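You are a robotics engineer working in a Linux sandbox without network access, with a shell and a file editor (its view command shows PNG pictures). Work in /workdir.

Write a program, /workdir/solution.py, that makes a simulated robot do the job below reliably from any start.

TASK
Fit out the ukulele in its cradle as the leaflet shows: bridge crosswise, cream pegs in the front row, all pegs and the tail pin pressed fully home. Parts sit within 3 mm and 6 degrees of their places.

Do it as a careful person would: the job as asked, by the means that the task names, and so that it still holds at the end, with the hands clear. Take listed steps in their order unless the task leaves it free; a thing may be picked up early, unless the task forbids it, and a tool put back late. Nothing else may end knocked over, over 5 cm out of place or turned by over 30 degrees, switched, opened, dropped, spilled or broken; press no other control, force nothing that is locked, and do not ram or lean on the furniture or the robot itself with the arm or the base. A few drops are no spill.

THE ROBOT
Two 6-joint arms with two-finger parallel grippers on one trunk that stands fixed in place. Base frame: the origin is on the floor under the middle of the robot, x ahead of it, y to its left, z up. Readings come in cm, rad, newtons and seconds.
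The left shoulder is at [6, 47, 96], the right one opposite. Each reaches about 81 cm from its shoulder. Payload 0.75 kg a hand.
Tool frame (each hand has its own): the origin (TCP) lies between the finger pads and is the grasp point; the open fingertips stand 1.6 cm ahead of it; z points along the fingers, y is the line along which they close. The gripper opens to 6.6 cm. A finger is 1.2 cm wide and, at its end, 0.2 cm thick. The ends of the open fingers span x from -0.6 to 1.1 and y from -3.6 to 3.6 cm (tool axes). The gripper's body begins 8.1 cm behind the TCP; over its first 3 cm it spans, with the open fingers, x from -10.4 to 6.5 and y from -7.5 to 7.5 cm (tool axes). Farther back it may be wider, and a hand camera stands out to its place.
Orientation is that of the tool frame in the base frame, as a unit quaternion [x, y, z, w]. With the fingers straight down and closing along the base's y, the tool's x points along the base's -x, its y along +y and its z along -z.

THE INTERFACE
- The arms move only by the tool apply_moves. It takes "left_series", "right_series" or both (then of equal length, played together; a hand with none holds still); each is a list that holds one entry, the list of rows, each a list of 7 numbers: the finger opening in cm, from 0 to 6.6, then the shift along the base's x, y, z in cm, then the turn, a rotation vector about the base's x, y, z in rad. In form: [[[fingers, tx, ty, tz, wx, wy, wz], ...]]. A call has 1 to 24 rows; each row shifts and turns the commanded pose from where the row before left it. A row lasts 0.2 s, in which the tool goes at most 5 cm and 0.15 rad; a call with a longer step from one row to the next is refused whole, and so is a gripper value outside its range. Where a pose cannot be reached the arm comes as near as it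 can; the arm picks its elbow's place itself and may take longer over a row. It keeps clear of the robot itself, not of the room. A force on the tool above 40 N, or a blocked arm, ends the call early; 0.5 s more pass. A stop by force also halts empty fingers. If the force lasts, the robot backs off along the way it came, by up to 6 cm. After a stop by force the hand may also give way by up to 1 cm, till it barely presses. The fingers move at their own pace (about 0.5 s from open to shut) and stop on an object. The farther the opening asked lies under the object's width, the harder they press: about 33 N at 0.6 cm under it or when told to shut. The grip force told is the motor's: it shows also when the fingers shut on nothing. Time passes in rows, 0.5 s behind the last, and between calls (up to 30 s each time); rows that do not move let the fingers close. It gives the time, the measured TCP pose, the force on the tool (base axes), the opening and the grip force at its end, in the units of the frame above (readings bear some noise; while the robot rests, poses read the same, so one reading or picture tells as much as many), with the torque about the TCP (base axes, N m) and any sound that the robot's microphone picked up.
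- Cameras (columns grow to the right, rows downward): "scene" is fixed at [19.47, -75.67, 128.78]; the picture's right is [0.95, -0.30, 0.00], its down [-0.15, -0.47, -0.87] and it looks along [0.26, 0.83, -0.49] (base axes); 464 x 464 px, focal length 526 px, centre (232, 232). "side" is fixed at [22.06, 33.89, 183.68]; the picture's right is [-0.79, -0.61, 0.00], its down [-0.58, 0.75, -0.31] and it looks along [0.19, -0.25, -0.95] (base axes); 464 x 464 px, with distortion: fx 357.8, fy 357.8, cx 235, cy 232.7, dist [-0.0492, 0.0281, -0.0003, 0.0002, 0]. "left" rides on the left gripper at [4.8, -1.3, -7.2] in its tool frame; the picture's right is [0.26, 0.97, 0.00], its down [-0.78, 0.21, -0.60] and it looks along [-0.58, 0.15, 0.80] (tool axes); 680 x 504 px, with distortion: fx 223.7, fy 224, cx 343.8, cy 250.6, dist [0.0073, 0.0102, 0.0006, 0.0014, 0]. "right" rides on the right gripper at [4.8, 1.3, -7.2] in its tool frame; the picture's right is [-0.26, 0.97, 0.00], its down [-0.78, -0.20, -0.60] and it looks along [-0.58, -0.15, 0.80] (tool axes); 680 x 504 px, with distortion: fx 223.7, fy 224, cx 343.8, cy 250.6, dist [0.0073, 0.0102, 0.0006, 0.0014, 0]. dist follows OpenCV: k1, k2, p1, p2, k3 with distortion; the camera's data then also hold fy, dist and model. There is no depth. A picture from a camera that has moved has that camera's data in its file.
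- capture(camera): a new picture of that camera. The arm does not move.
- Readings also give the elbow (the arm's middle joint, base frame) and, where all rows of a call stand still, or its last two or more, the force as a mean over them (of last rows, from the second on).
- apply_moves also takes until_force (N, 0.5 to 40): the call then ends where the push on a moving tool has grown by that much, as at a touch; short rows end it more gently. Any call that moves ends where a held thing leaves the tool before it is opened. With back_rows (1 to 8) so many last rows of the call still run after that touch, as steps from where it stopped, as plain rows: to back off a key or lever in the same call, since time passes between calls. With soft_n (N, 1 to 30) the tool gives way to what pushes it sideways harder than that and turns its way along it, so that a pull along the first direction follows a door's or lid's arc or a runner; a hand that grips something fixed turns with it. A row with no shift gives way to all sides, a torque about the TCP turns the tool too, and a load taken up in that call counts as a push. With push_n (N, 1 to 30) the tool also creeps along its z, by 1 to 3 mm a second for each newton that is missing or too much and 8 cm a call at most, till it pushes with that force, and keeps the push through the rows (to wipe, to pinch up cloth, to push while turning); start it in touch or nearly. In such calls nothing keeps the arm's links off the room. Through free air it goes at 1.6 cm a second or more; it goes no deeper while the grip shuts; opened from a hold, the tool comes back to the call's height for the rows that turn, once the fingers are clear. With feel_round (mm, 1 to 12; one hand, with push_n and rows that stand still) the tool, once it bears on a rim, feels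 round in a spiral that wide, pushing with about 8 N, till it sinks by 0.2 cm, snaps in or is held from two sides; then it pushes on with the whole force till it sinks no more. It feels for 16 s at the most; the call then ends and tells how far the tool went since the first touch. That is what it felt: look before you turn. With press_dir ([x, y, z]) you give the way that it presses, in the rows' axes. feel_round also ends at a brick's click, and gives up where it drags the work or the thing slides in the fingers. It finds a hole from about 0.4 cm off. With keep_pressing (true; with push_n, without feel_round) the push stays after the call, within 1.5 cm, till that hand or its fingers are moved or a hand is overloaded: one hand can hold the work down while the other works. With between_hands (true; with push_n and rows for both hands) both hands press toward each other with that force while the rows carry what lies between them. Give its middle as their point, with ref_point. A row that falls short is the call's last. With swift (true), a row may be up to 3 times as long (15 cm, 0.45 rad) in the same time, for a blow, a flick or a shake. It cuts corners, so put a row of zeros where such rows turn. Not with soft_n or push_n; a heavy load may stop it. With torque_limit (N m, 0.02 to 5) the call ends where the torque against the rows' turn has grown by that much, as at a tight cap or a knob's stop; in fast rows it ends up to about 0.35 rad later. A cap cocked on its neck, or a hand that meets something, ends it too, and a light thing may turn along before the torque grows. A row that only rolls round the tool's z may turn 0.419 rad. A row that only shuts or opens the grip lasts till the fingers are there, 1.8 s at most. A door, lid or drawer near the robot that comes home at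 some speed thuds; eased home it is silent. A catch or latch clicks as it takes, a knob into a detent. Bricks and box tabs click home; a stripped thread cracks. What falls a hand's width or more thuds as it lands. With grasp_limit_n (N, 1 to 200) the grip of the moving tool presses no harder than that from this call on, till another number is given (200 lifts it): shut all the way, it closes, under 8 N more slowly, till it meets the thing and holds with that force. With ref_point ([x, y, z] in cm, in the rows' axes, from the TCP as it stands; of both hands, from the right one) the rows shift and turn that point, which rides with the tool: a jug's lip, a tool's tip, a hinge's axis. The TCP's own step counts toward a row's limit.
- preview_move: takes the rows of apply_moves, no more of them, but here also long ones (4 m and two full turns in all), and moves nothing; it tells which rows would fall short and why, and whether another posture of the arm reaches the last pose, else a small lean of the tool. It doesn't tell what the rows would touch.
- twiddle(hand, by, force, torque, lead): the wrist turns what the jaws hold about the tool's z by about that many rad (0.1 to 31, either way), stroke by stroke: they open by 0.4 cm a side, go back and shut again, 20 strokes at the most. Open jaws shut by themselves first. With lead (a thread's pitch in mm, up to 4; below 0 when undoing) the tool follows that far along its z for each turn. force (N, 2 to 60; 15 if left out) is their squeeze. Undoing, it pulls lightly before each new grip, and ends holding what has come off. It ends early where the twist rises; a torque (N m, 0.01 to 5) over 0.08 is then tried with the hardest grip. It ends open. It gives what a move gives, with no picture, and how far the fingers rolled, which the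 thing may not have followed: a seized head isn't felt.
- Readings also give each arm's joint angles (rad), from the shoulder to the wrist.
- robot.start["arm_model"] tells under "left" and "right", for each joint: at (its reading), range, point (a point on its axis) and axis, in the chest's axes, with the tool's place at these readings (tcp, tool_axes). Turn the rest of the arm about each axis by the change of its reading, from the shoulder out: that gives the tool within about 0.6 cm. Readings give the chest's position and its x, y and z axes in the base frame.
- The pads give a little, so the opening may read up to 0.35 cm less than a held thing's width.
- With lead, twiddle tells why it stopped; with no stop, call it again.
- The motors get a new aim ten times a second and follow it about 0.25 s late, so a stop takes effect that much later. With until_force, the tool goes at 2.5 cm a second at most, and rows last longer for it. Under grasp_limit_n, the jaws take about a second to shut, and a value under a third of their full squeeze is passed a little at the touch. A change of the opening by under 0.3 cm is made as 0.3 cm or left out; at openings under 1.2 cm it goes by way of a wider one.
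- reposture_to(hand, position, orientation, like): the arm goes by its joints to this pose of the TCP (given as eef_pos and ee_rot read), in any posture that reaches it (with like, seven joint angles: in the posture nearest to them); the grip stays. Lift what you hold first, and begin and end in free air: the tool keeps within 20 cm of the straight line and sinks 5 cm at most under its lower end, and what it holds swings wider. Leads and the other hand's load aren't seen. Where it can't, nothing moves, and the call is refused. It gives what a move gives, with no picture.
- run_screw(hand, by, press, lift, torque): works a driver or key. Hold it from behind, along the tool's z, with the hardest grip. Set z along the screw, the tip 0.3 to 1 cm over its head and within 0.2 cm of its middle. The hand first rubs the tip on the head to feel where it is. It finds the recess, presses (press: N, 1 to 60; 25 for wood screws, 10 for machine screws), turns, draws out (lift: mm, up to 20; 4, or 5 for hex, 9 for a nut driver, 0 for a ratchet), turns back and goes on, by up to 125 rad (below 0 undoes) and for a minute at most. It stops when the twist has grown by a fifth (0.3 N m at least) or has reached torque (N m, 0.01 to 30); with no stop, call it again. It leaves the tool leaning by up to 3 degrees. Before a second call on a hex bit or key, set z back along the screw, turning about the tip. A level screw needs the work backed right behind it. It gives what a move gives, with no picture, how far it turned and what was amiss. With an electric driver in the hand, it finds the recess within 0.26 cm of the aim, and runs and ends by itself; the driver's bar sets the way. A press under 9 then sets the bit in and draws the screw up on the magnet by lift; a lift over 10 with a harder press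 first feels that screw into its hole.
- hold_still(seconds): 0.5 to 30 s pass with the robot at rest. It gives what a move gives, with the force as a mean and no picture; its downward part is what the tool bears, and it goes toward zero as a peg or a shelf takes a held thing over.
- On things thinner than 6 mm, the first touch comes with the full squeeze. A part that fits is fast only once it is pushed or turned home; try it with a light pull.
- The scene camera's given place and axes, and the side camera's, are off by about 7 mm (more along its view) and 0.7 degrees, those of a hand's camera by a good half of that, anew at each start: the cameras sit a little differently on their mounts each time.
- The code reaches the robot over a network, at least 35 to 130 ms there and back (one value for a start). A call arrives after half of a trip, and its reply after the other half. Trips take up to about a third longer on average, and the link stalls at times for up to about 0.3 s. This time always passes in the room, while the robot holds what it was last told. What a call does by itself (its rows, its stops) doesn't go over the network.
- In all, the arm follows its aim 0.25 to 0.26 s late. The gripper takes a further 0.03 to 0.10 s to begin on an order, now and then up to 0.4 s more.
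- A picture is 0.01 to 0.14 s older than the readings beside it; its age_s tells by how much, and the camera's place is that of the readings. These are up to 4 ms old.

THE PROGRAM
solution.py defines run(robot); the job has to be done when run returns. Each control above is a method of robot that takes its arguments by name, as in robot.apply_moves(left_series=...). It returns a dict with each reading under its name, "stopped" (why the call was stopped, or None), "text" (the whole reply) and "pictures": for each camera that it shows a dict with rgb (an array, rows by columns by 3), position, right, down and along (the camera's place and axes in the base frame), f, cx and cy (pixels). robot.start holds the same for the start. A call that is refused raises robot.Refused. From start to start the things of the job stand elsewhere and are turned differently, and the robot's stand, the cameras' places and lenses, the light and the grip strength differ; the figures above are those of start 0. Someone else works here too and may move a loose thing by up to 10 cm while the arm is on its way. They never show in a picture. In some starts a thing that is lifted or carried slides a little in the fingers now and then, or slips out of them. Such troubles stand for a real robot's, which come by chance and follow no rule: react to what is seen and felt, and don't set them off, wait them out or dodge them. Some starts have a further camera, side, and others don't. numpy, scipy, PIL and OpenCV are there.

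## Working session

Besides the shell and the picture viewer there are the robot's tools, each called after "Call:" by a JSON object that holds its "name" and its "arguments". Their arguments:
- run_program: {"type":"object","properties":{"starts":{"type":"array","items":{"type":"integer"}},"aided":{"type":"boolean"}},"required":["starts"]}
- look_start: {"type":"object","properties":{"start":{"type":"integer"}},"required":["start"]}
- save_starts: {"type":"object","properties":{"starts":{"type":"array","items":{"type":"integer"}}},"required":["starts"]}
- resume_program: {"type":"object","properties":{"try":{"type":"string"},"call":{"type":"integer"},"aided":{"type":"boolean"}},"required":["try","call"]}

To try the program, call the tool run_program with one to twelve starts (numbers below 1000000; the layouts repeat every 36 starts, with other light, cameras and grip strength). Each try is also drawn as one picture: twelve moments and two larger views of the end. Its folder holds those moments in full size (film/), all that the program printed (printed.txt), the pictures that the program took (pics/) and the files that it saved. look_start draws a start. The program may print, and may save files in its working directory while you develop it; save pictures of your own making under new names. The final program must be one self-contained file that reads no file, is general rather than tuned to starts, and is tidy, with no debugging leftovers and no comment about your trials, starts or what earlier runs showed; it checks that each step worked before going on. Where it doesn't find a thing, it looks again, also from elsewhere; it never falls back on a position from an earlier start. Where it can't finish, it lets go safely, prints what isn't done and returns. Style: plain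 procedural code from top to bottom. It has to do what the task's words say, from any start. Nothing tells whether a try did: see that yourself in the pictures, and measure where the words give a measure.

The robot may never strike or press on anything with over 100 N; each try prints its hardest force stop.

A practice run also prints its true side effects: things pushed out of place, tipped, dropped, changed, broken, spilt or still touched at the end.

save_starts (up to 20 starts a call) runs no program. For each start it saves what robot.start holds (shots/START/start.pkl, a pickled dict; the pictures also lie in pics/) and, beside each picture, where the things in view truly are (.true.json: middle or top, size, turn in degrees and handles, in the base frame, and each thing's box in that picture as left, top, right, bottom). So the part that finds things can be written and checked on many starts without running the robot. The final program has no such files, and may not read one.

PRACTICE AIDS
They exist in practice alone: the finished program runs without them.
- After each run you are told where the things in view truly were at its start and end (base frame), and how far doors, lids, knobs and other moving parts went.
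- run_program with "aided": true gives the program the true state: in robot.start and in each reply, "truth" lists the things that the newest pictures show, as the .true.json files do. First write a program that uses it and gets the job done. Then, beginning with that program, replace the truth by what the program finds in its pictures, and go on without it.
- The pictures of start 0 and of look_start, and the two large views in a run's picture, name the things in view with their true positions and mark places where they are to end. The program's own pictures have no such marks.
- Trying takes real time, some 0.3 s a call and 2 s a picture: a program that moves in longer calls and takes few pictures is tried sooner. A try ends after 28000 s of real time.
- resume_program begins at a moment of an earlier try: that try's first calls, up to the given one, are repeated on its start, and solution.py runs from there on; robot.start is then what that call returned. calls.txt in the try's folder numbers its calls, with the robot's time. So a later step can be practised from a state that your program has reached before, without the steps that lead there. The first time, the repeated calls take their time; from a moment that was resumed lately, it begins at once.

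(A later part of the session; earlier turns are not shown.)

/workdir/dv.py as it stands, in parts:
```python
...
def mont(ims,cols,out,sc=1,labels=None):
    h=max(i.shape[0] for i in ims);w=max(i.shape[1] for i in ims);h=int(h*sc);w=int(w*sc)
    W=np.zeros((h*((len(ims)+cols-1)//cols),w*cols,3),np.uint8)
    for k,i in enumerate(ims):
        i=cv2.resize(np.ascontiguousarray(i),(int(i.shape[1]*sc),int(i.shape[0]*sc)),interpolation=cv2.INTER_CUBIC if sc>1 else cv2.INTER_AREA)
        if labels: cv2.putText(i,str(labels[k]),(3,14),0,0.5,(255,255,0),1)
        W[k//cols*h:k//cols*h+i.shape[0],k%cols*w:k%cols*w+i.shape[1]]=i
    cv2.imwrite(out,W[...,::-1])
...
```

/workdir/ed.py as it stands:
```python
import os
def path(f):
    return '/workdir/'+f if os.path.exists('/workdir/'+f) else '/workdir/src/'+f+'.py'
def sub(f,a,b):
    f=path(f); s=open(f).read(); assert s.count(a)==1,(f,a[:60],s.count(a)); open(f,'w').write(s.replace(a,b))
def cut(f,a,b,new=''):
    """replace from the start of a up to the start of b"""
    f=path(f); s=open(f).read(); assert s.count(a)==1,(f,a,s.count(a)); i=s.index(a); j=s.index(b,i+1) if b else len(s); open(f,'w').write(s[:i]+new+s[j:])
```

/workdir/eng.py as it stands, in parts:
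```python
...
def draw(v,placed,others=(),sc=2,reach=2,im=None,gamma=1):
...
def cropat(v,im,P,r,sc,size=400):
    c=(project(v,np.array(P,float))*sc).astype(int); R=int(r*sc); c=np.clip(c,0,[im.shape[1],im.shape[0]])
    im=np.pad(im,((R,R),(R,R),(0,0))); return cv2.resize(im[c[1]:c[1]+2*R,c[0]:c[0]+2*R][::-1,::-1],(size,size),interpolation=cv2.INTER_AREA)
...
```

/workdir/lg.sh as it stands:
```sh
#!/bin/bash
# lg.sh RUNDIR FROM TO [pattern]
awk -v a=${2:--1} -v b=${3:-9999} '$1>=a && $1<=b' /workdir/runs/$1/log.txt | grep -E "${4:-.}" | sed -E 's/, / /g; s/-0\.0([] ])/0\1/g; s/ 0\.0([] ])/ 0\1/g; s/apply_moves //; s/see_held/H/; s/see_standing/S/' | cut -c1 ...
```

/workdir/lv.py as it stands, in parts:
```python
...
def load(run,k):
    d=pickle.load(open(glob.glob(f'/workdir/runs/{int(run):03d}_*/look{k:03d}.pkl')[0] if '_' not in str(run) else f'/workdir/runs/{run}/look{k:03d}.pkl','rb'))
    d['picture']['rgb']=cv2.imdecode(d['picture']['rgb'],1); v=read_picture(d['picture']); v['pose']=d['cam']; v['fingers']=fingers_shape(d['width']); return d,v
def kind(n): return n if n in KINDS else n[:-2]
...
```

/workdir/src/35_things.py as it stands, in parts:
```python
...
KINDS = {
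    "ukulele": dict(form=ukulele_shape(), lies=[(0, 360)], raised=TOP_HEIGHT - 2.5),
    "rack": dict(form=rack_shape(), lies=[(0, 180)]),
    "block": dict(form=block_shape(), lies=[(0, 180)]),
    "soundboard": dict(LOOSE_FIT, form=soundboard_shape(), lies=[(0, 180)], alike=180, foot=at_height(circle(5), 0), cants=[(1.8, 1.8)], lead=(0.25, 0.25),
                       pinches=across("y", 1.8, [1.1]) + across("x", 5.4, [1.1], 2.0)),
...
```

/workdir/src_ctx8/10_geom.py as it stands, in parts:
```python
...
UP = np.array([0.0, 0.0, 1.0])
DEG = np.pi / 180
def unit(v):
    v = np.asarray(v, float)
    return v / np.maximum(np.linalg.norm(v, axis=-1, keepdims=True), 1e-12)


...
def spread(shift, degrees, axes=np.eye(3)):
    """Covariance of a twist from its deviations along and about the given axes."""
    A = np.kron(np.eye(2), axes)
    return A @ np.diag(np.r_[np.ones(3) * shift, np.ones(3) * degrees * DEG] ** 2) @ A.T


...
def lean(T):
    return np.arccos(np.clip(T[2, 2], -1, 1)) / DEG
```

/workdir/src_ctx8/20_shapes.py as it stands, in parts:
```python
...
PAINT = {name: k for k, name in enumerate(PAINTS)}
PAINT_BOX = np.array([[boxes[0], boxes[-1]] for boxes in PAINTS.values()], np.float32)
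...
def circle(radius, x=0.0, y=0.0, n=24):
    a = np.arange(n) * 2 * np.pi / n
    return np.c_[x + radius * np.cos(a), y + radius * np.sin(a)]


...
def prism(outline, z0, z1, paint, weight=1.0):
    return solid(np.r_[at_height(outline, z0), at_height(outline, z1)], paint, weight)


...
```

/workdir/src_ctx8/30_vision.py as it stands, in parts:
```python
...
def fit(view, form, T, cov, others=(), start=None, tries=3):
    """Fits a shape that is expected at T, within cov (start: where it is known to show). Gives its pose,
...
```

View /workdir/v/a.png

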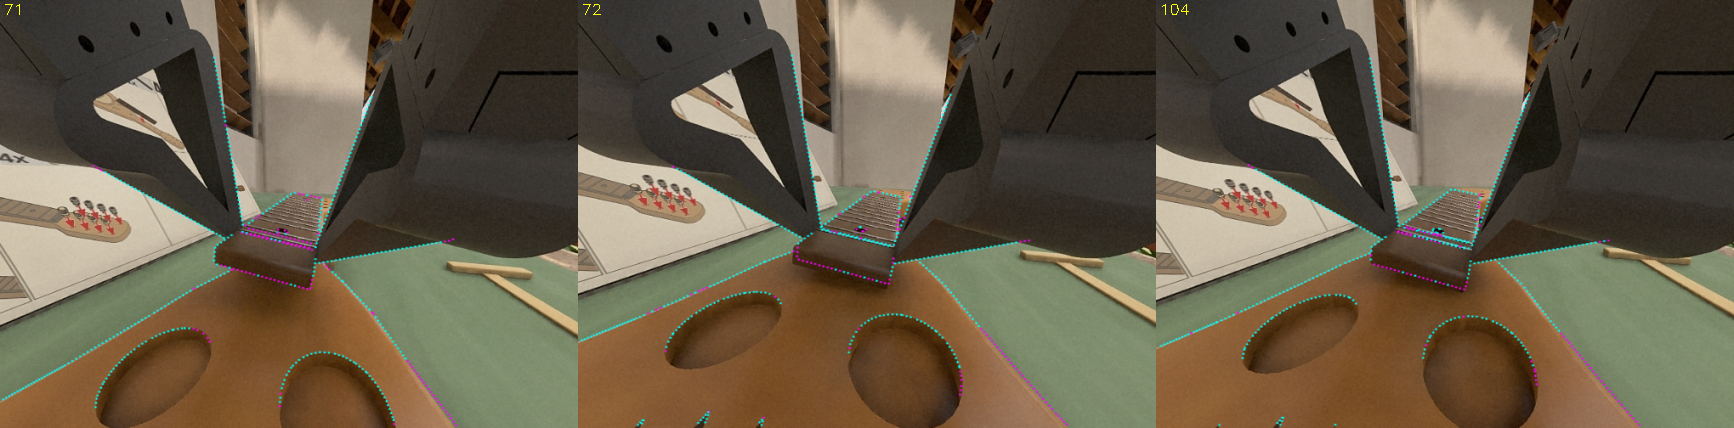

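```bash
cd /workdir && ./lg.sh 021_start19 32 100 | grep -v sink | cut -c1-135 | head -90
```

```text
33 S True [48.14 19.87 74.11] uku 0.88/481 nut 0.90/60 nut 0.90/60
34 S True [48.14 19.88 74.11] uku 0.76/184 nut 0.91/67 nut 0.91/67
35 H -8.07 +44.67 h -1.41 -1.32 r +0.5 +1.4 +0.7 F [-1 1 -10] w 0.68 [0.57 0.01 2.67] uku 0.81/217 nut 0.81/39
35 pick nut True left cost 0.67 w 0.8 tilt 15.0 True
36 H -11.90 +24.70 h -1.77 -1.75 r +0.5 +0.2 -89.9 F [1 0 5] w 0.68 [0.56 0.02 2.68] uku 0.89/484 nut 0.92/45
37 H -11.69 +24.38 h -3.07 -3.06 r +0.0 -0.1 +89.9 F [-10 10 4] w 0.68 [0.56 0.02 2.69] uku 0.87/448 nut 0.80/39 nut 0.82/40
38 set_down True [44.0 0 74.11] [43.86 0.27 74.02] 2.25 uku 0.88/475 nut 0.96/65 nut 0.96/65
39 S True [43.85 0.28 74.11] uku 0.80/385 nut 0.80/53 nut 0.80/53
40 S True [43.85 0.28 74.11] uku 0.78/337 nut 0.74/53 nut 0.74/53
41 H -11.80 +24.74 h -0.66 -0.54 r -2.3 -0.1 +89.8 F [-1 -2 -8] w 0.66 [0.87 0 3.27] uku 0.78/351 nut 0.71/37 nut 0.78/40
41 pick nut True right cost 0.63 w 0.8 tilt 10.93 False
42 H +0.20 +0.31 h +6.17 +6.52 r -3.7 +4.8 -0.4 F [-18 -9 -1] w 0.66 [0.86 0 3.3] uku 0.94/407 nut 0.65/34 nut 0.75/38
43 H +0.16 +0.13 h +1.80 +2.08 r -3.2 +3.7 +0.6 F [4 3 5] w 0.66 [0.85 0.02 3.32] uku 0.96/442 nut 0.96/50
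44 H -0.30 -0.09 h +0.58 +0.90 r -3.8 +4.2 0 F [7 2 -7] w 0.66 [0.85 0.02 3.33] uku 0.98/432 nut 0.79/41 nut 0.77/40
44 line_up 3 -0.30 -0.09 h +0.58 +0.90 r -3.8 +4.2 -0.0
45 H -0.09 -0.01 h -0.68 +0.03 r -5.1 +10.1 0 F [-9 -4 7] w 0.66 [1.04 -0.05 3.35] uku 0.98/454 nut 0.63/17 nut 0.97/32
46 H -0.20 +0.17 h +0.71 +0.99 r -3.7 +3.7 +0.1 F [17 8 -5] w 0.66 [1.03 -0.05 3.37] uku 0.93/400 nut 0.97/32
46 line_up 3 -0.20 +0.17 h +0.71 +0.99 r -3.7 +3.7 +0.1
47 H -0.08 +0.02 h -0.57 +0.04 r -4.0 +8.9 -0.7 F [-3 -3 5] w 0.66 [1.32 -0.07 3.2] uku 0.92/402 nut 0.59/16 nut 0.88/30
47 call 192 {'stopped': 'stopped in row 9 (right hand): the held thing left the tool; the commanded pose is now the measured one' 'stop
47 H -0.26 -0.13 h +0.73 +1.06 r -4.0 +4.4 -0.1 F [15 8 -5] w 0 [1.32 -0.07 3.2] 
47 line_up 3 -0.26 -0.13 h +0.73 +1.06 r -4.0 +4.4 -0.1
47 H -0.26 -0.13 h +0.73 +1.06 r -4.0 +4.4 -0.1 F [15 8 -5] w 0 [1.32 -0.07 3.2] 
47 enter ----- nut False 37
48 find nut True [55.97 -2.66 79.21] 90.0
50 S False [55.97 -2.67 79.21] nut 0.45/17 nut 0.46/16 nut 0.00/0
51 S False [55.97 -2.67 79.21] nut 0.47/20 nut 0.36/15 nut 0.00/0
51 pick nut False right cost 21.16 w 3.6 tilt 55.85 False
52 find nut True [57.23 -13.16 79.23] 90.0
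54 S True [30.09 -2.47 73.94] nut 0.62/16 nut 0.89/8 nut 0.79/30
54 pick nut False right cost 20.38 w 3.6 tilt 55.85 False
55 S True [35.72 -23.32 74.1] nut 0.63/17 nut 0.49/18 nut 0.84/27
55 pick nut False right cost 2.99 w 3.6 tilt 35.96 False
56 S False None nut 0.88/7 nut 0.81/13 nut 0.43/6
56 pick nut False right cost 2.88 w 0.8 tilt 0.95 False
70 survey 22
70 survey 0
70 survey 0
70 find nut True [55.54 -24.48 77.78] 0.0
71 S True [55.46 -24.52 77.79] uku 0.96/432 nut 0.72/29 nut 0.72/29
72 S True [55.46 -24.52 77.78] nut 0.71/17 nut 0.50/10 nut 0.59/27
72 H -0.29 -0.28 h +2.93 +2.95 r -0.4 +0.2 -0.1 F [0 0 -8] w 0 [0.67 0 2.9] 
72 pick nut False right cost 0.61 w 0.8 tilt 10.96 False
73 find nut True [55.84 -2.77 79.2] 90.0
75 S False [55.84 -2.77 79.2] nut 0.63/17 nut 0.52/17 nut 0.00/0
76 S False [55.84 -2.77 79.2] nut 0.57/16 nut 0.44/15 nut 0.00/0
76 pick nut False right cost 21.16 w 3.6 tilt 55.87 False
80 find nut True [57.19 -14.12 79.23] 90.0
82 S True [29.57 0.27 74.07] nut 0.56/14 nut 0.10/2 nut 0.82/31
82 pick nut False right cost 20.36 w 3.6 tilt 55.87 False
83 S True [35.37 14.68 74.11] nut 0.68/23 nut 0.59/16 nut 0.70/33
83 pick nut False right cost 3.33 w 3.6 tilt 35.98 False
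84 S False None nut 0.00/0 nut 0.00/0 nut 0.00/0
84 pick nut False right cost 5.99 w 0.8 tilt 35.9 False
98 survey 20
98 survey 0
98 survey 0
98 find nut True [55.51 -24.49 77.76] 0.01
99 S True [55.42 -24.53 77.77] uku 0.96/433 nut 0.74/31 nut 0.74/31
100 S True [55.42 -24.53 77.77] nut 0.68/15 nut 0.62/13 nut 0.61/28
100 H -0.20 +0.05 h +3.00 +3.01 r +0.2 0 -0.4 F [6 3 -6] w 0 [0.6 0 3.06] 
100 pick nut False right cost 0.61 w 0.8 tilt 11.0 False
100 fit_part ===== nut False 230 calls; now 338 t 754.0 cpu 161.54 wall 824.61
```

```bash
cd /workdir && rm -f v/a.png; python3 lv.py 021_start19 48 54 55 82 83 70 r=60 c=nut n=6 s=280; cp v/a.png v/b.png; python3 lv.py 021_start19 48 54 55 82 83 70 r=60 c=nut n=6 s=280 raw; python3 -c "
import cv2,numpy as np
cv2.imwrite('/workdir/v/a.png',np.vstack([cv2.imread('/workdir/v/b.png'),cv2.imread('/workdir/v/a.png')]))"; cat ws.py
```

```text
"""rebuilds a world from a saved look"""
from lv import *
class R: pass
def world_at(run,k,key='after',drop=()):
    D,v=load(run,k); r=R(); r.start=pickle.load(open('/workdir/shots/0/start.pkl','rb')); w=set_up(r); A=D[key]
    arm=w['things'][D['hand']]; table=w['things']['table']; table['local']=D['after']['table']; w['cov'][table['slot'],table['slot']]=spread([0,0,0.05],0)
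    arm['mount']=inv(D['after'][D['hand']])@D['cam']; arm['width']=D['width']
    put(w,arm,D['after'][D['hand']],spread(0.15,0.4) if np.abs(D['after'].get('ukulele',np.eye(4))-D['before'].get('ukulele',np.eye(4))).max()>0 else spread(0.4,1.2))
    for n,T in A.items():
        t=w['things'][n]
        if 'form' in t and n not in drop: put(w,t,T,spread(0.05,0.3),table)
    arm['placed']=True; v.update(arm=arm); return w,v,D
def explain(w,v,name):
    t=w['things'][name]; t['local']=None; H=height_map(w,t); table=w['things']['table']; slant=t.get('slant',np.array([0.02,0.2,0.2])); rough=0.4+np.ptp(corners_of(t['form']))/40
    for T in guesses(w,v,t,H):
        cam=sway(w,table,T[:3,3])-sway(w,v['arm'],T[:3,3]); cov=spread([rough,rough,slant[0]],[*slant[1:],10],about(2,heading(T)*DEG))+cam@w['cov']@cam.T
        f=fit(v,t['form'],T,cov,in_the_way(w,v,t),tries=1); print('  guess',T[:3,3].round(1),round(heading(T)),round(lean(T)),'->',f['pose'][:3,3].round(1),round(heading(f['pose'])),'%.2f/%d worth %.2f'%(f['share'],f['count'],worth(t,f)))
if __name__=='__main__':
    for k in sys.argv[3:]:
        w,v,D=world_at(sys.argv[1],int(k)); print(k); explain(w,v,sys.argv[2])
```

View /workdir/v/a.png

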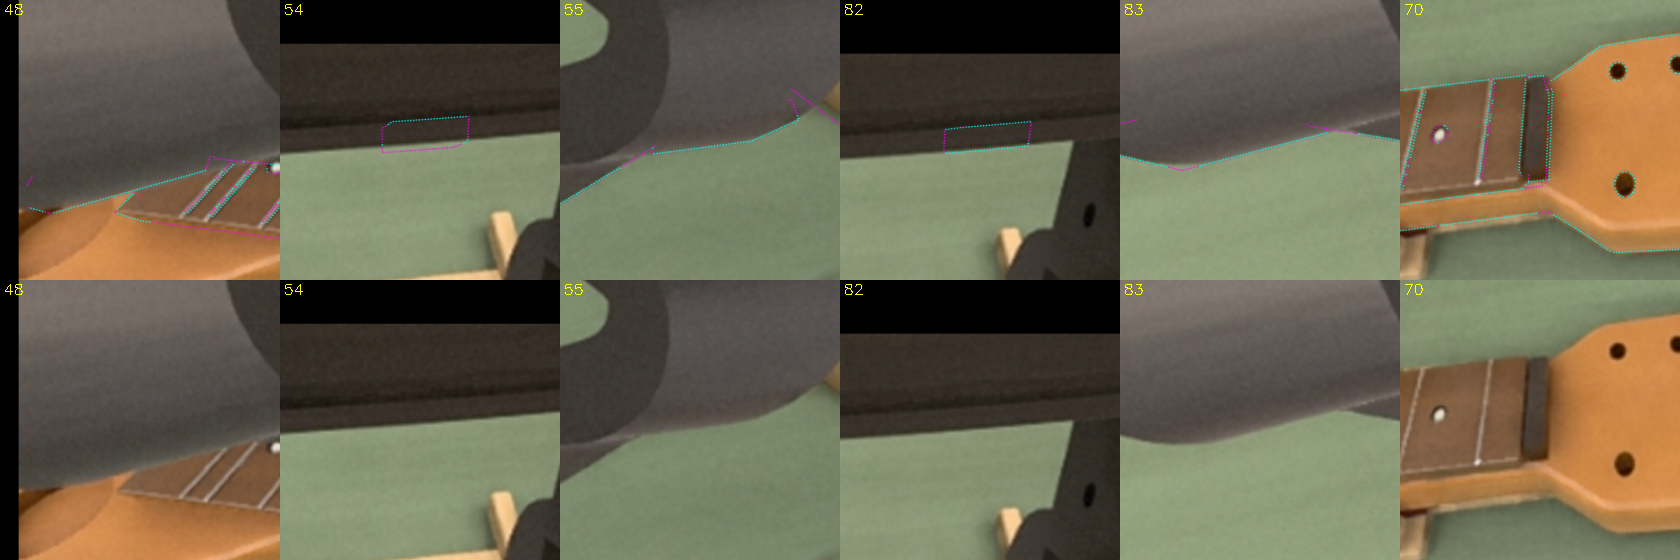

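```bash
cd /workdir && ./lg.sh 021_start19 128 165 | grep -v sink | cut -c1-125 | head -48; echo; ./lg.sh 021_start14 68 125 'pick|enter|set_down|find|call|line_up|S ' | cut -c1-125
```

```text
128 S False [36.17 5.65 74.12] med 0.50/11 med 0.51/37 med 0.33/50
129 S False [36.17 5.65 74.12] med 0.51/30 med 0.37/19 med 0.50/58
129 pick medallion 1 False right cost 2.42 w 2.8 tilt 39.17 False
130 find medallion 1 True [36.16 5.63 74.12] 0.01
131 S False [36.16 5.63 74.12] med 0.49/35 med 0.55/12 med 0.36/51
132 S False [36.16 5.63 74.12] med 0.48/28 med 0.47/26 med 0.46/50
132 pick medallion 1 False right cost 2.43 w 2.8 tilt 39.18 False
133 find medallion 1 True [36.03 5.59 74.12] 0.01
134 S False [36.03 5.59 74.12] med 0.55/6 med 0.09/2 med 0.35/52
135 S False [36.03 5.59 74.12] med 0.52/32 med 0.41/22 med 0.48/52
135 pick medallion 1 False right cost 2.44 w 2.8 tilt 39.19 False
136 find medallion 1 True [36.04 5.58 74.12] 0.01
137 S False [36.04 5.58 74.12] med 0.62/5 med 0.55/12 med 0.36/53
138 S False [36.04 5.58 74.12] med 0.54/31 med 0.53/28 med 0.44/45
138 pick medallion 1 False right cost 2.44 w 2.8 tilt 39.19 False
139 find medallion 1 True [36.04 5.59 74.12] 0.01
140 S False [36.04 5.59 74.12] med 0.42/30 med 0.49/34 med 0.30/45
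141 S False [36.04 5.59 74.12] med 0.57/35 med 0.36/21 med 0.40/46
141 pick medallion 1 False right cost 2.45 w 2.8 tilt 39.2 False
142 find medallion 1 True [36.03 5.58 74.12] 0.01
143 S False [36.03 5.58 74.12] med 0.32/7 med 0.57/12 med 0.40/58
144 S False [36.03 5.58 74.12] med 0.53/30 med 0.41/24 med 0.43/44
144 pick medallion 1 False right cost 2.45 w 2.8 tilt 39.21 False
145 find medallion 1 True [35.97 5.57 74.12] 0.01
146 S False [35.97 5.57 74.12] med 0.00/0 med 0.19/4 med 0.39/55
147 S False [35.97 5.57 74.12] med 0.50/29 med 0.52/32 med 0.43/49
147 pick medallion 1 False right cost 2.45 w 2.8 tilt 39.21 False
148 find medallion 1 True [35.98 5.57 74.12] 0.01
149 S False [35.98 5.57 74.12] med 0.45/33 med 0.42/29 med 0.38/59
150 S False [35.98 5.57 74.12] med 0.54/32 med 0.52/30 med 0.45/48
150 pick medallion 1 False right cost 2.45 w 2.8 tilt 39.22 False
151 find medallion 1 True [35.93 5.55 74.12] 0.01
152 S False [35.93 5.55 74.12] med 0.55/11 med 0.47/33 med 0.38/56
153 S True [35.94 5.56 74.12] med 0.50/28 med 0.11/2 med 0.51/48
154 H -12.39 +19.93 h -0.28 -0.24 r -0.9 +0.2 0 F [11 13 -9] w 2.64 [0.74 0 2.23] uku 0.54/60 med 0.45/26 med 0.63/21
154 pick medallion 1 True right cost 2.46 w 2.8 tilt 39.22 False
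155 H +0.89 +0.09 h +5.33 +5.65 r -0.1 +6.5 -0.1 F [-15 -13 2] w 2.64 [0.74 0 2.23] med 0.29/34 med 0.26/31 med 0.31/37
156 H +0.08 +0.12 h +1.87 +2.17 r +0.0 +6.1 -0.1 F [1 2 4] w 2.64 [0.74 0 2.23] med 0.26/10 med 0.18/30 med 0.37/14
157 H +0.07 +0.14 h +0.75 +1.04 r +0.1 +6.1 0 F [3 4 4] w 2.64 [0.74 0 2.23] med 0.17/30 med 0.16/26 med 0.14/25
157 line_up 2 +0.07 +0.14 h +0.75 +1.04 r +0.1 +6.1 -0.0
158 H -0.33 -0.07 h -0.52 -0.19 r +0.3 +6.8 -0.1 F [-6 -6 6] w 2.64 [0.74 0 2.23] med 0.23/3 med 0.07/1 med 0.46/4
159 H +0.17 +0.07 h +0.74 +1.01 r +0.3 +5.6 0 F [-17 -14 5] w 2.64 [0.74 0 2.23] med 0.18/6 med 0.20/11 med 0.23/33
159 line_up 3 +0.17 +0.07 h +0.74 +1.01 r +0.3 +5.6 -0.0
160 H -0.35 +0.14 h -0.58 -0.22 r +0.1 +7.3 -0.1 F [-12 -10 5] w 2.64 [0.74 0 2.23] med 0.20/2 med 0.18/2 med 0.25/2
161 H +0.14 +0.02 h +0.86 +1.13 r +0.0 +5.6 0 F [4 2 4] w 2.64 [0.74 0 2.23] med 0.21/17 med 0.23/15 med 0.25/37
161 line_up 3 +0.14 +0.02 h +0.86 +1.13 r +0.0 +5.6 -0.0
162 H -0.03 -0.17 h -0.46 -0.19 r -0.1 +5.6 -0.1 F [-16 -14 4] w 2.64 [0.74 0 2.23] med 0.19/2 med 0.35/3 med 0.10/4
162 enter ----- medallion 1 True 29

69 pick medallion 1 False right cost 2.23 w 2.8 tilt 38.87 False
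71 find medallion 1 True [33.29 28.7 73.96] 0.02
74 pick medallion 1 True left cost 4.89 w 2.8 tilt 43.82 False
74 call 352 {'stopped': 'stopped in row 7 (left hand): the held thing left the tool; the commanded pose is now the measured o
76 find medallion 1 True [58.66 -0.92 77.64] 0.0
78 pick medallion 1 False right cost 2.74 w 2.8 tilt 38.89 False
79 find medallion 1 True [58.76 -1.49 77.64] 0.01
81 pick medallion 1 False right cost 2.59 w 2.8 tilt 38.91 False
82 find medallion 1 True [58.84 -1.43 77.7] 0.0
84 call 388 {'stopped': 'stopped in row 3 (right hand): the force on the tool passed its limit at 40 N (the readings are from
84 pick medallion 1 False right cost 2.58 w 2.8 tilt 38.87 False
86 find medallion 1 True [58.75 -0.89 77.74] 0.0
89 pick medallion 1 True right cost 2.54 w 2.8 tilt 38.85 False
92 line_up 4 +0.09 -0.05 h +0.75 +1.04 r +0.1 +5.9 -0.1
94 line_up 5 +0.08 -0.19 h +0.66 +0.95 r +0.1 +5.9 -0.1
96 line_up 5 -0.02 -0.13 h +0.54 +0.84 r +0.2 +6.3 -0.1
98 line_up 3 +0.08 -0.20 h +0.77 +1.07 r -0.2 +6.2 -0.1
100 line_up 4 -0.15 +0.03 h +0.72 +1.03 r +0.2 +6.4 -0.1
102 line_up 3 +0.14 -0.09 h +0.87 +1.15 r +0.3 +5.7 -0.1
104 line_up 5 +0.03 -0.04 h +0.58 +0.88 r 0 +6.0 -0.1
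106 line_up 4 -0.12 +0.00 h +0.77 +1.07 r +0.2 +6.1 -0.1
108 line_up 5 +0.22 -0.11 h +0.88 +1.17 r +0.0 +5.9 -0.1
110 line_up 3 +0.08 -0.03 h +0.71 +1.00 r +0.2 +6.0 -0.1
111 enter ----- medallion 1 False 163
114 set_down False [58.98 -1.24 77.39] [59.08 -1.04 78.25] 0.7 med 0.12/13 med 0.20/19 med 0.48/119
117 pick medallion 1 True right cost 2.61 w 2.8 tilt 38.86 False
120 line_up 2 -0.09 +0.13 h +0.80 +1.08 r +0.3 +5.7 -0.1
121 enter ----- medallion 1 True 13
122 fit_part ===== medallion 1 True 307 calls; now 626 t 983.6 cpu 137.11 wall 1257.36
125 pick medallion 2 True right cost 0.56 w 2.8 tilt 29.01 False
```

```bash
cd /workdir && rm -f v/a.png; cat > two.sh <<'EOF'
#!/bin/bash
# two.sh args...: overlay row over raw row
cd /workdir; python3 lv.py "$@"; cp v/a.png v/b.png; python3 lv.py "$@" raw; python3 -c "
import cv2,numpy as np
cv2.imwrite('/workdir/v/a.png',np.vstack([cv2.imread('/workdir/v/b.png'),cv2.imread('/workdir/v/a.png')]))"
EOF
chmod +x two.sh; ./two.sh 021_start19 128 129 130 154 157 160 r=60 c=medallion_1 n=6 s=280
```

```text
Traceback (most recent call last):
  File "/workdir/lv.py", line 13, in <module>
    P=d['after'][o['c'].replace('_',' ')][:3,3] if 'c' in o else carry(A,[0.6,0,3])
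      ~~~~~~~~~~^^^^^^^^^^^^^^^^^^^^^^^^^
KeyError: 'medallion 1'
cp: cannot stat 'v/a.png': No such file or directory
Traceback (most recent call last):
  File "/workdir/lv.py", line 13, in <module>
    P=d['after'][o['c'].replace('_',' ')][:3,3] if 'c' in o else carry(A,[0.6,0,3])
      ~~~~~~~~~~^^^^^^^^^^^^^^^^^^^^^^^^^
KeyError: 'medallion 1'
[ WARN:0@0.019] global loadsave.cpp:275 findDecoder imread_('/workdir/v/a.png'): can't open/read file: check file path/integrity
Traceback (most recent call last):
  File "<string>", line 3, in <module>
    cv2.imwrite('/workdir/v/a.png',np.vstack([cv2.imread('/workdir/v/b.png'),cv2.imread('/workdir/v/a.png')]))
                                   ~~~~~~~~~^^^^^^^^^^^^^^^^^^^^^^^^^^^^^^^^^^^^^^^^^^^^^^^^^^^^^^^^^^^^^^^^^
ValueError: all the input arrays must have same number of dimensions, but the array at index 0 has 3 dimension(s) and the array at index 1 has 2 dimension(s)
```

View /workdir/v/a.png

```text
The path /workdir/v/a.png does not exist. Please provide a valid path.
```

```bash
cd /workdir && python3 - <<'EOF'
from ed import *
sub('lv.py',"P=d['after'][o['c'].replace('_',' ')][:3,3]","P={**d['before'],**d['after']}[o['c'].replace('_',' ')][:3,3]")
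EOF
./two.sh 021_start19 128 129 130 154 157 160 r=60 c=medallion_1 n=6 s=280
```

```text
(no output)
```

View /workdir/v/a.png

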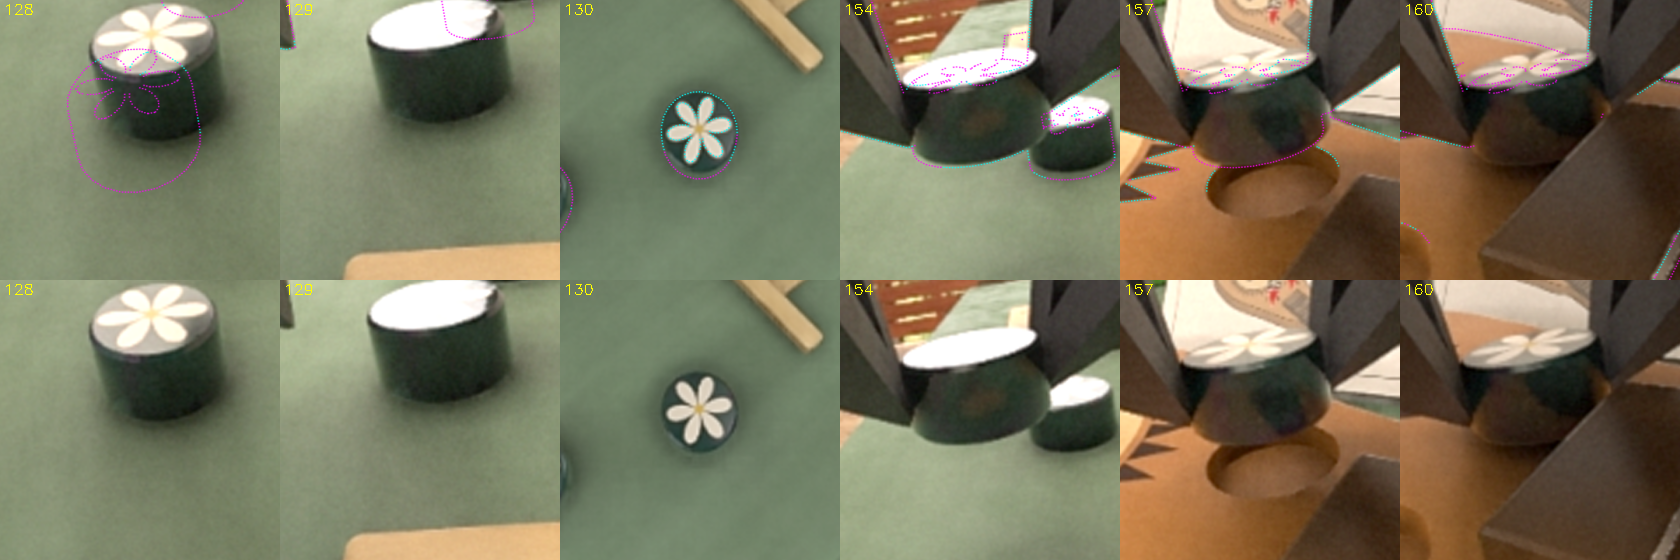

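```bash
cd /workdir && cat > t31.py <<'EOF'
from lv import *
import os
def collect():
    items=[]
    for d in sorted(glob.glob('runs/01[89]_start*')+glob.glob('runs/021_start*')):
        run=d[5:]; n=0
        for l in open(d+'/log.txt'):
            w=l.split()
            if w[1] in('see_held','see_standing','inspect') and ' med ' in l:
                k=int(w[0]); D,v=load(run,k)
                c=[(np.linalg.norm(T[:3,3]-v['pose'][:3,3]),nm,T) for nm,T in D['after'].items() if 'medallion' in nm]
                if not c: continue
                dist,nm,T=min(c,key=lambda x:x[0])
                if dist<22 and lean(T)<20: items.append((run,k,w[1],nm,np.arcsin(unit(v['pose'][:3,3]-T[:3,3]-1.4*T[:3,2])@T[:3,2])/DEG))
    return sorted(set(items))
if not os.path.exists('med.pkl'): pickle.dump(collect(),open('med.pkl','wb'))
items=pickle.load(open('med.pkl','rb'))
def test(form,sel,show=None):
    out=[];ims=[]
    for run,k,what,nm,el in sel:
        D,v=load(run,k); T=D['after'][nm]
        oth=[(KINDS[kind(n)]['form'],P) for n,P in D['after'].items() if kind(n) in KINDS and n!=nm]+[(v['fingers'],D['after'][D['hand']])]
        f=fit(v,form,T,spread(0.15,[2,2,30]),oth); out.append((f['share'],f['count'],np.linalg.norm(f['pose'][:3,3]-T[:3,3])))
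        if show:
            im=draw(v,[(form,f['pose'])] if show==1 else [],oth,sc=4,gamma=0.8); ims.append(cropat(v,im,T[:3,3]+0.7*UP,55,4,220))
    if show: mont(ims,8,'v/a.png',1,['%d %.2f/%d'%(s[4],o[0],o[1]) for s,o in zip(sel,out)])
    return np.array(out)
if __name__=='__main__':
    print(len(items),np.percentile([i[4] for i in items],[0,10,25,50,75,100]).round())
    rng=np.random.default_rng(0); low=[i for i in items if i[4]<32]; sel=[low[i] for i in rng.permutation(len(low))[:32]]
    test(KINDS['medallion']['form'],sel,2)
EOF
rm -f v/a.png; python3 t31.py
```

```text
422 [-11.  12.  17.  28.  40.  65.]
```

View /workdir/v/a.png

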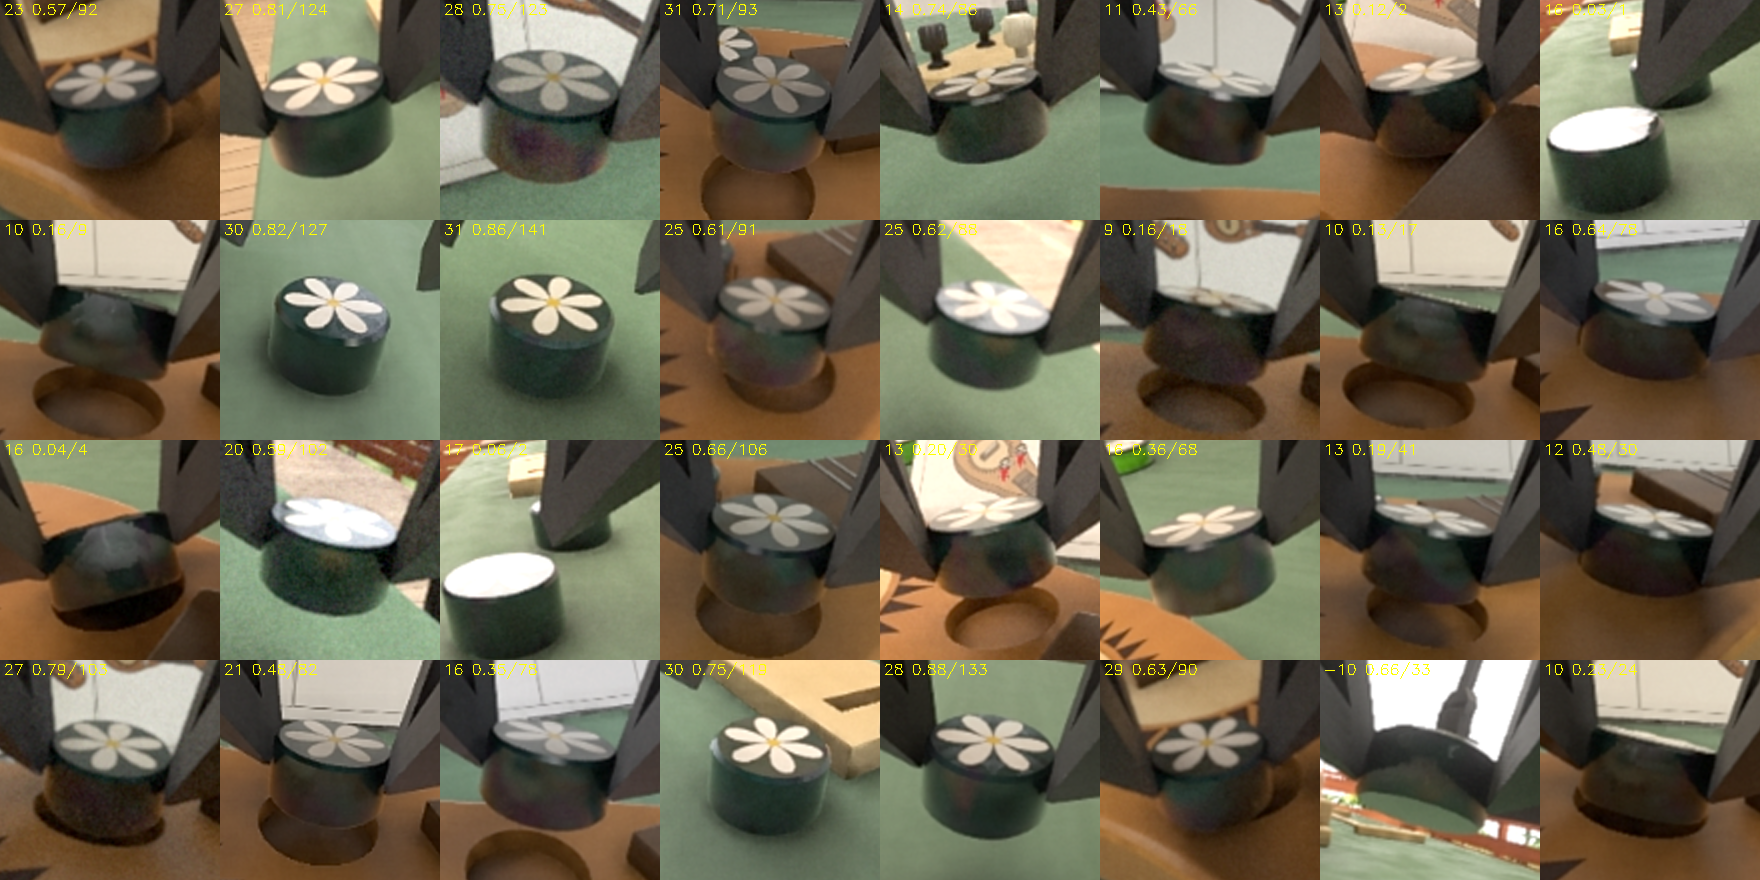

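```bash
cd /workdir && cat > t32.py <<'EOF'
from t31 import *
import eng
def setpaint(name,boxes):
    eng.PAINT_BOX[PAINT[name]]=np.array([boxes[0],boxes[-1]],np.float32)
rng=np.random.default_rng(0); good=[i for i in items if not (i[0]=='021_start19' and 127<i[1]<153) and i[4]>5]; sel=[good[i] for i in rng.permutation(len(good))[:150]]
el=np.array([s[4] for s in sel])
def rep(tag,form):
    o=test(form,sel); print(tag,' '.join('[%d-%d] %.2f/%.2f d%.2f'%(a,b,np.percentile(o[m,0],15),np.median(o[m,0]),np.median(o[m,2])) for a,b in((5,15),(15,22),(22,35),(35,90)) for m in [(el>=a)&(el<b)]))
F=KINDS['medallion']['form']
if __name__=='__main__':
    rep('A',F)
    setpaint('teal',[[(-0.35,0.55),(-0.3,0.35),(-3,-0.7)],[(0.05,0.22),(0.12,0.32),(-0.9,0.15)]]); rep('B dark',F)
    setpaint('teal',[[(-0.35,0.55),(-0.3,0.35),(-3,-0.7)],[(0.05,0.3),(0.08,0.35),(-0.9,1.2)]]); rep('B both',F)
    for w in (0.2,0.5):
        rep('C %.1f'%w,dict(F,solids=[prism(circle(1.25),1.39,1.401,'petal',w),F['solids'][1]]))
EOF
python3 t32.py
```

```text
A [5-15] 0.17/0.23 d0.04 [15-22] 0.17/0.43 d0.03 [22-35] 0.61/0.80 d0.02 [35-90] 0.83/0.89 d0.05
B dark [5-15] 0.50/0.61 d0.04 [15-22] 0.31/0.63 d0.06 [22-35] 0.74/0.85 d0.03 [35-90] 0.84/0.90 d0.05
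B both [5-15] 0.50/0.63 d0.05 [15-22] 0.29/0.68 d0.05 [22-35] 0.74/0.85 d0.03 [35-90] 0.84/0.90 d0.05
C 0.2 [5-15] 0.51/0.63 d0.06 [15-22] 0.32/0.68 d0.06 [22-35] 0.74/0.80 d0.03 [35-90] 0.81/0.85 d0.04
C 0.5 [5-15] 0.50/0.65 d0.08 [15-22] 0.26/0.71 d0.06 [22-35] 0.64/0.72 d0.03 [35-90] 0.73/0.77 d0.04
```

```bash
cd /workdir && ./lg.sh 021_start14 68 76 | grep -v sink | cut -c1-150; for r in runs/01[5-9]_start* runs/021_start*; do [ -f $r/log.txt ] && grep -B1 "left the" $r/log.txt | cut -c1-60 | tr '\n' ' ' | sed "s|^|${r#runs/} |;s|$|\n|"; done; ./lg.sh 021_start16 84 106 'pick|set_down|find|call|S ' | cut -c1-140
```

```text
68 S True [33.72 7.59 73.97] med 0.38/29 med 0.36/27 med 0.68/114
69 S True [33.73 7.58 73.97] uku 0.00/0 med 0.76/133 med 0.76/133
69 H -12.95 +23.28 h -0.70 -0.64 r +0.1 -1.2 +0.0 F [11 13 -9] w 0 [1.11 0 2.18] 
69 pick medallion 1 False right cost 2.23 w 2.8 tilt 38.87 False
71 find medallion 1 True [33.29 28.7 73.96] 0.02
72 S True [33.32 28.67 73.96] uku 0.00/0 med 0.73/124 med 0.73/124
73 S True [33.32 28.67 73.96] med 0.26/28 med 0.50/36 med 0.58/95
74 H -39.24 +4.97 h -1.40 -1.37 r -0.4 +0.6 0 F [6 -9 -11] w 2.63 [1.06 0 2.2] uku 0.00/0 med 0.55/45 med 0.54/42
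74 pick medallion 1 True left cost 4.89 w 2.8 tilt 43.82 False
74 call 352 {'stopped': 'stopped in row 7 (left hand): the held thing left the tool; the commanded pose is now the measured one' 'stopped in row 7 (le
74 H -6.63 +0.62 h +4.94 +5.90 r -9.6 +17.8 +1.8 F [2 -1 1] w 0 [1.06 0 2.2] 
76 find medallion 1 True [58.66 -0.92 77.64] 0.0
018_start0 150 see_standing True [42.11, -30.47, 74.43] uku 0.71/53 rac 150 call 637 apply_moves {'stopped': 'stopped in row 7 (righ 
018_start29 16 see_standing True [39.4, -10.19, 74.77] uku 0.49/63 fre 0 16 call 64 apply_moves {'stopped': 'stopped in row 8 (right  
019_start1 189 see_standing True [40.04, 1.74, 74.03] tai 0.40/28 tai 0 189 call 1177 apply_moves {'stopped': 'stopped in row 7 (lef 
019_start4 8 pick soundboard True left cost 1.4 w 1.8 tilt 28.12 False 8 call 31 apply_moves {'stopped': 'stopped in row 6 (left ha 
021_start13 17 see_held -3.69 -3.01 h +0.96 +1.69 r +7.6 -4.2 -0.5 F [-1 17 call 61 apply_moves {'stopped': 'stopped in row 7 (left h 
021_start14 74 pick medallion 1 True left cost 4.89 w 2.8 tilt 43.82 Fal 74 call 352 apply_moves {'stopped': 'stopped in row 7 (left  
021_start19 47 see_held -0.08 +0.02 h -0.57 +0.04 r -4.0 +8.9 -0.7 F [-3 47 call 192 apply_moves {'stopped': 'stopped in row 9 (right 
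021_start23 9 see_standing True [66.74, 44.7, 74.04] uku 0.00/0 sou 0.92 9 call 33 apply_moves {'stopped': 'stopped in row 7 (left ha 
87 pick tail pin True right cost 0.03 w 1.8 tilt 10.0 True
90 set_down True [40.0 0 73.94] [40.1 -0.18 74.01] 0.96 tai 0.03/2 tai 0.00/0 tai 0.68/57
90 call 536 {'heard': 'thud'}
91 pick tail pin False left cost 0.01 w 1.8 tilt 14.93 False
95 pick tail pin True right cost 10.26 w 1.8 tilt 60.0 True
98 set_down True [42.0 -6.0 73.94] [42.1 -5.87 74.8] 1.64 uku 0.18/84 tai 0.74/100 tai 0.74/100
101 pick tail pin True left cost 0.1 w 1.8 tilt 19.93 False
106 call 598 {'heard': 'snap'}
```

```bash
cd /workdir && ./lg.sh 021_start16 89 94 | grep -v sink | cut -c1-150; sed -n '533,538p' runs/021_start16/calls.txt | cut -c1-160; ./lg.sh 021_start14 122 125 | cut -c1-120; rm -f v/a.png; python3 lv.py 021_start14 69 70 full raw n=2; cp v/a.png v/c.png; python3 lv.py 021_start16 90 91 full raw n=2;  python3 -c "
import cv2,numpy as np
cv2.imwrite('/workdir/v/a.png',cv2.resize(np.hstack([cv2.imread('/workdir/v/c.png'),cv2.imread('/workdir/v/a.png')]),None,fx=0.8,fy=0.8,interpolation=cv2.INTER_AREA))"
```

```text
89 H -37.52 -0.71 h -2.97 -2.97 r -0.1 +0.4 +0.0 F [4 4 5] w 1.62 [0.81 -0.01 3.76] uku 0.47/17 tai 0.60/58 tai 0.65/61
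90 set_down True [40.0 0 73.94] [40.1 -0.18 74.01] 0.96 tai 0.03/2 tai 0.00/0 tai 0.68/57
90 call 536 {'heard': 'thud'}
91 S True [38.22 -2.46 74.56] tai 0.02/1 tai 0.01/1 tai 0.99/34
91 pick tail pin False left cost 0.01 w 1.8 tilt 14.93 False
93 S True [38.34 -2.76 74.54] uku 0.00/0 tai 0.94/38 tai 0.94/38
94 S True [38.35 -2.75 74.55] uku 0.00/0 tai 0.80/51 tai 0.80/51
533 726.4 s apply_moves
534 727.2 s reposture_to
535 732.7 s apply_moves
536 736.0 s apply_moves
537 736.0 s capture
538 742.5 s apply_moves
122 inspect medallion 1 True proud 0.16 -0.01 -0.02 h -0.49 -0.44 r +0.8 -0.8 0 uku 0.88/645 med 0.91/116
122 fit_part ===== medallion 1 True 307 calls; now 626 t 983.6 cpu 137.11 wall 1257.36
123 S True [33.53 12.59 73.92] uku 0.56/32 med 0.85/126 med 0.85/126
124 S True [33.53 12.59 73.92] uku 0.79/25 med 0.80/128 med 0.80/128
125 H -4.98 +24.22 h -0.47 -0.45 r -0.2 -0.3 +0.0 F [12 19 -8] w 2.63 [0.86 0.01 2.36] uku 0.87/52 med 0.80/123 med 0.80
125 pick medallion 2 True right cost 0.56 w 2.8 tilt 29.01 False
```

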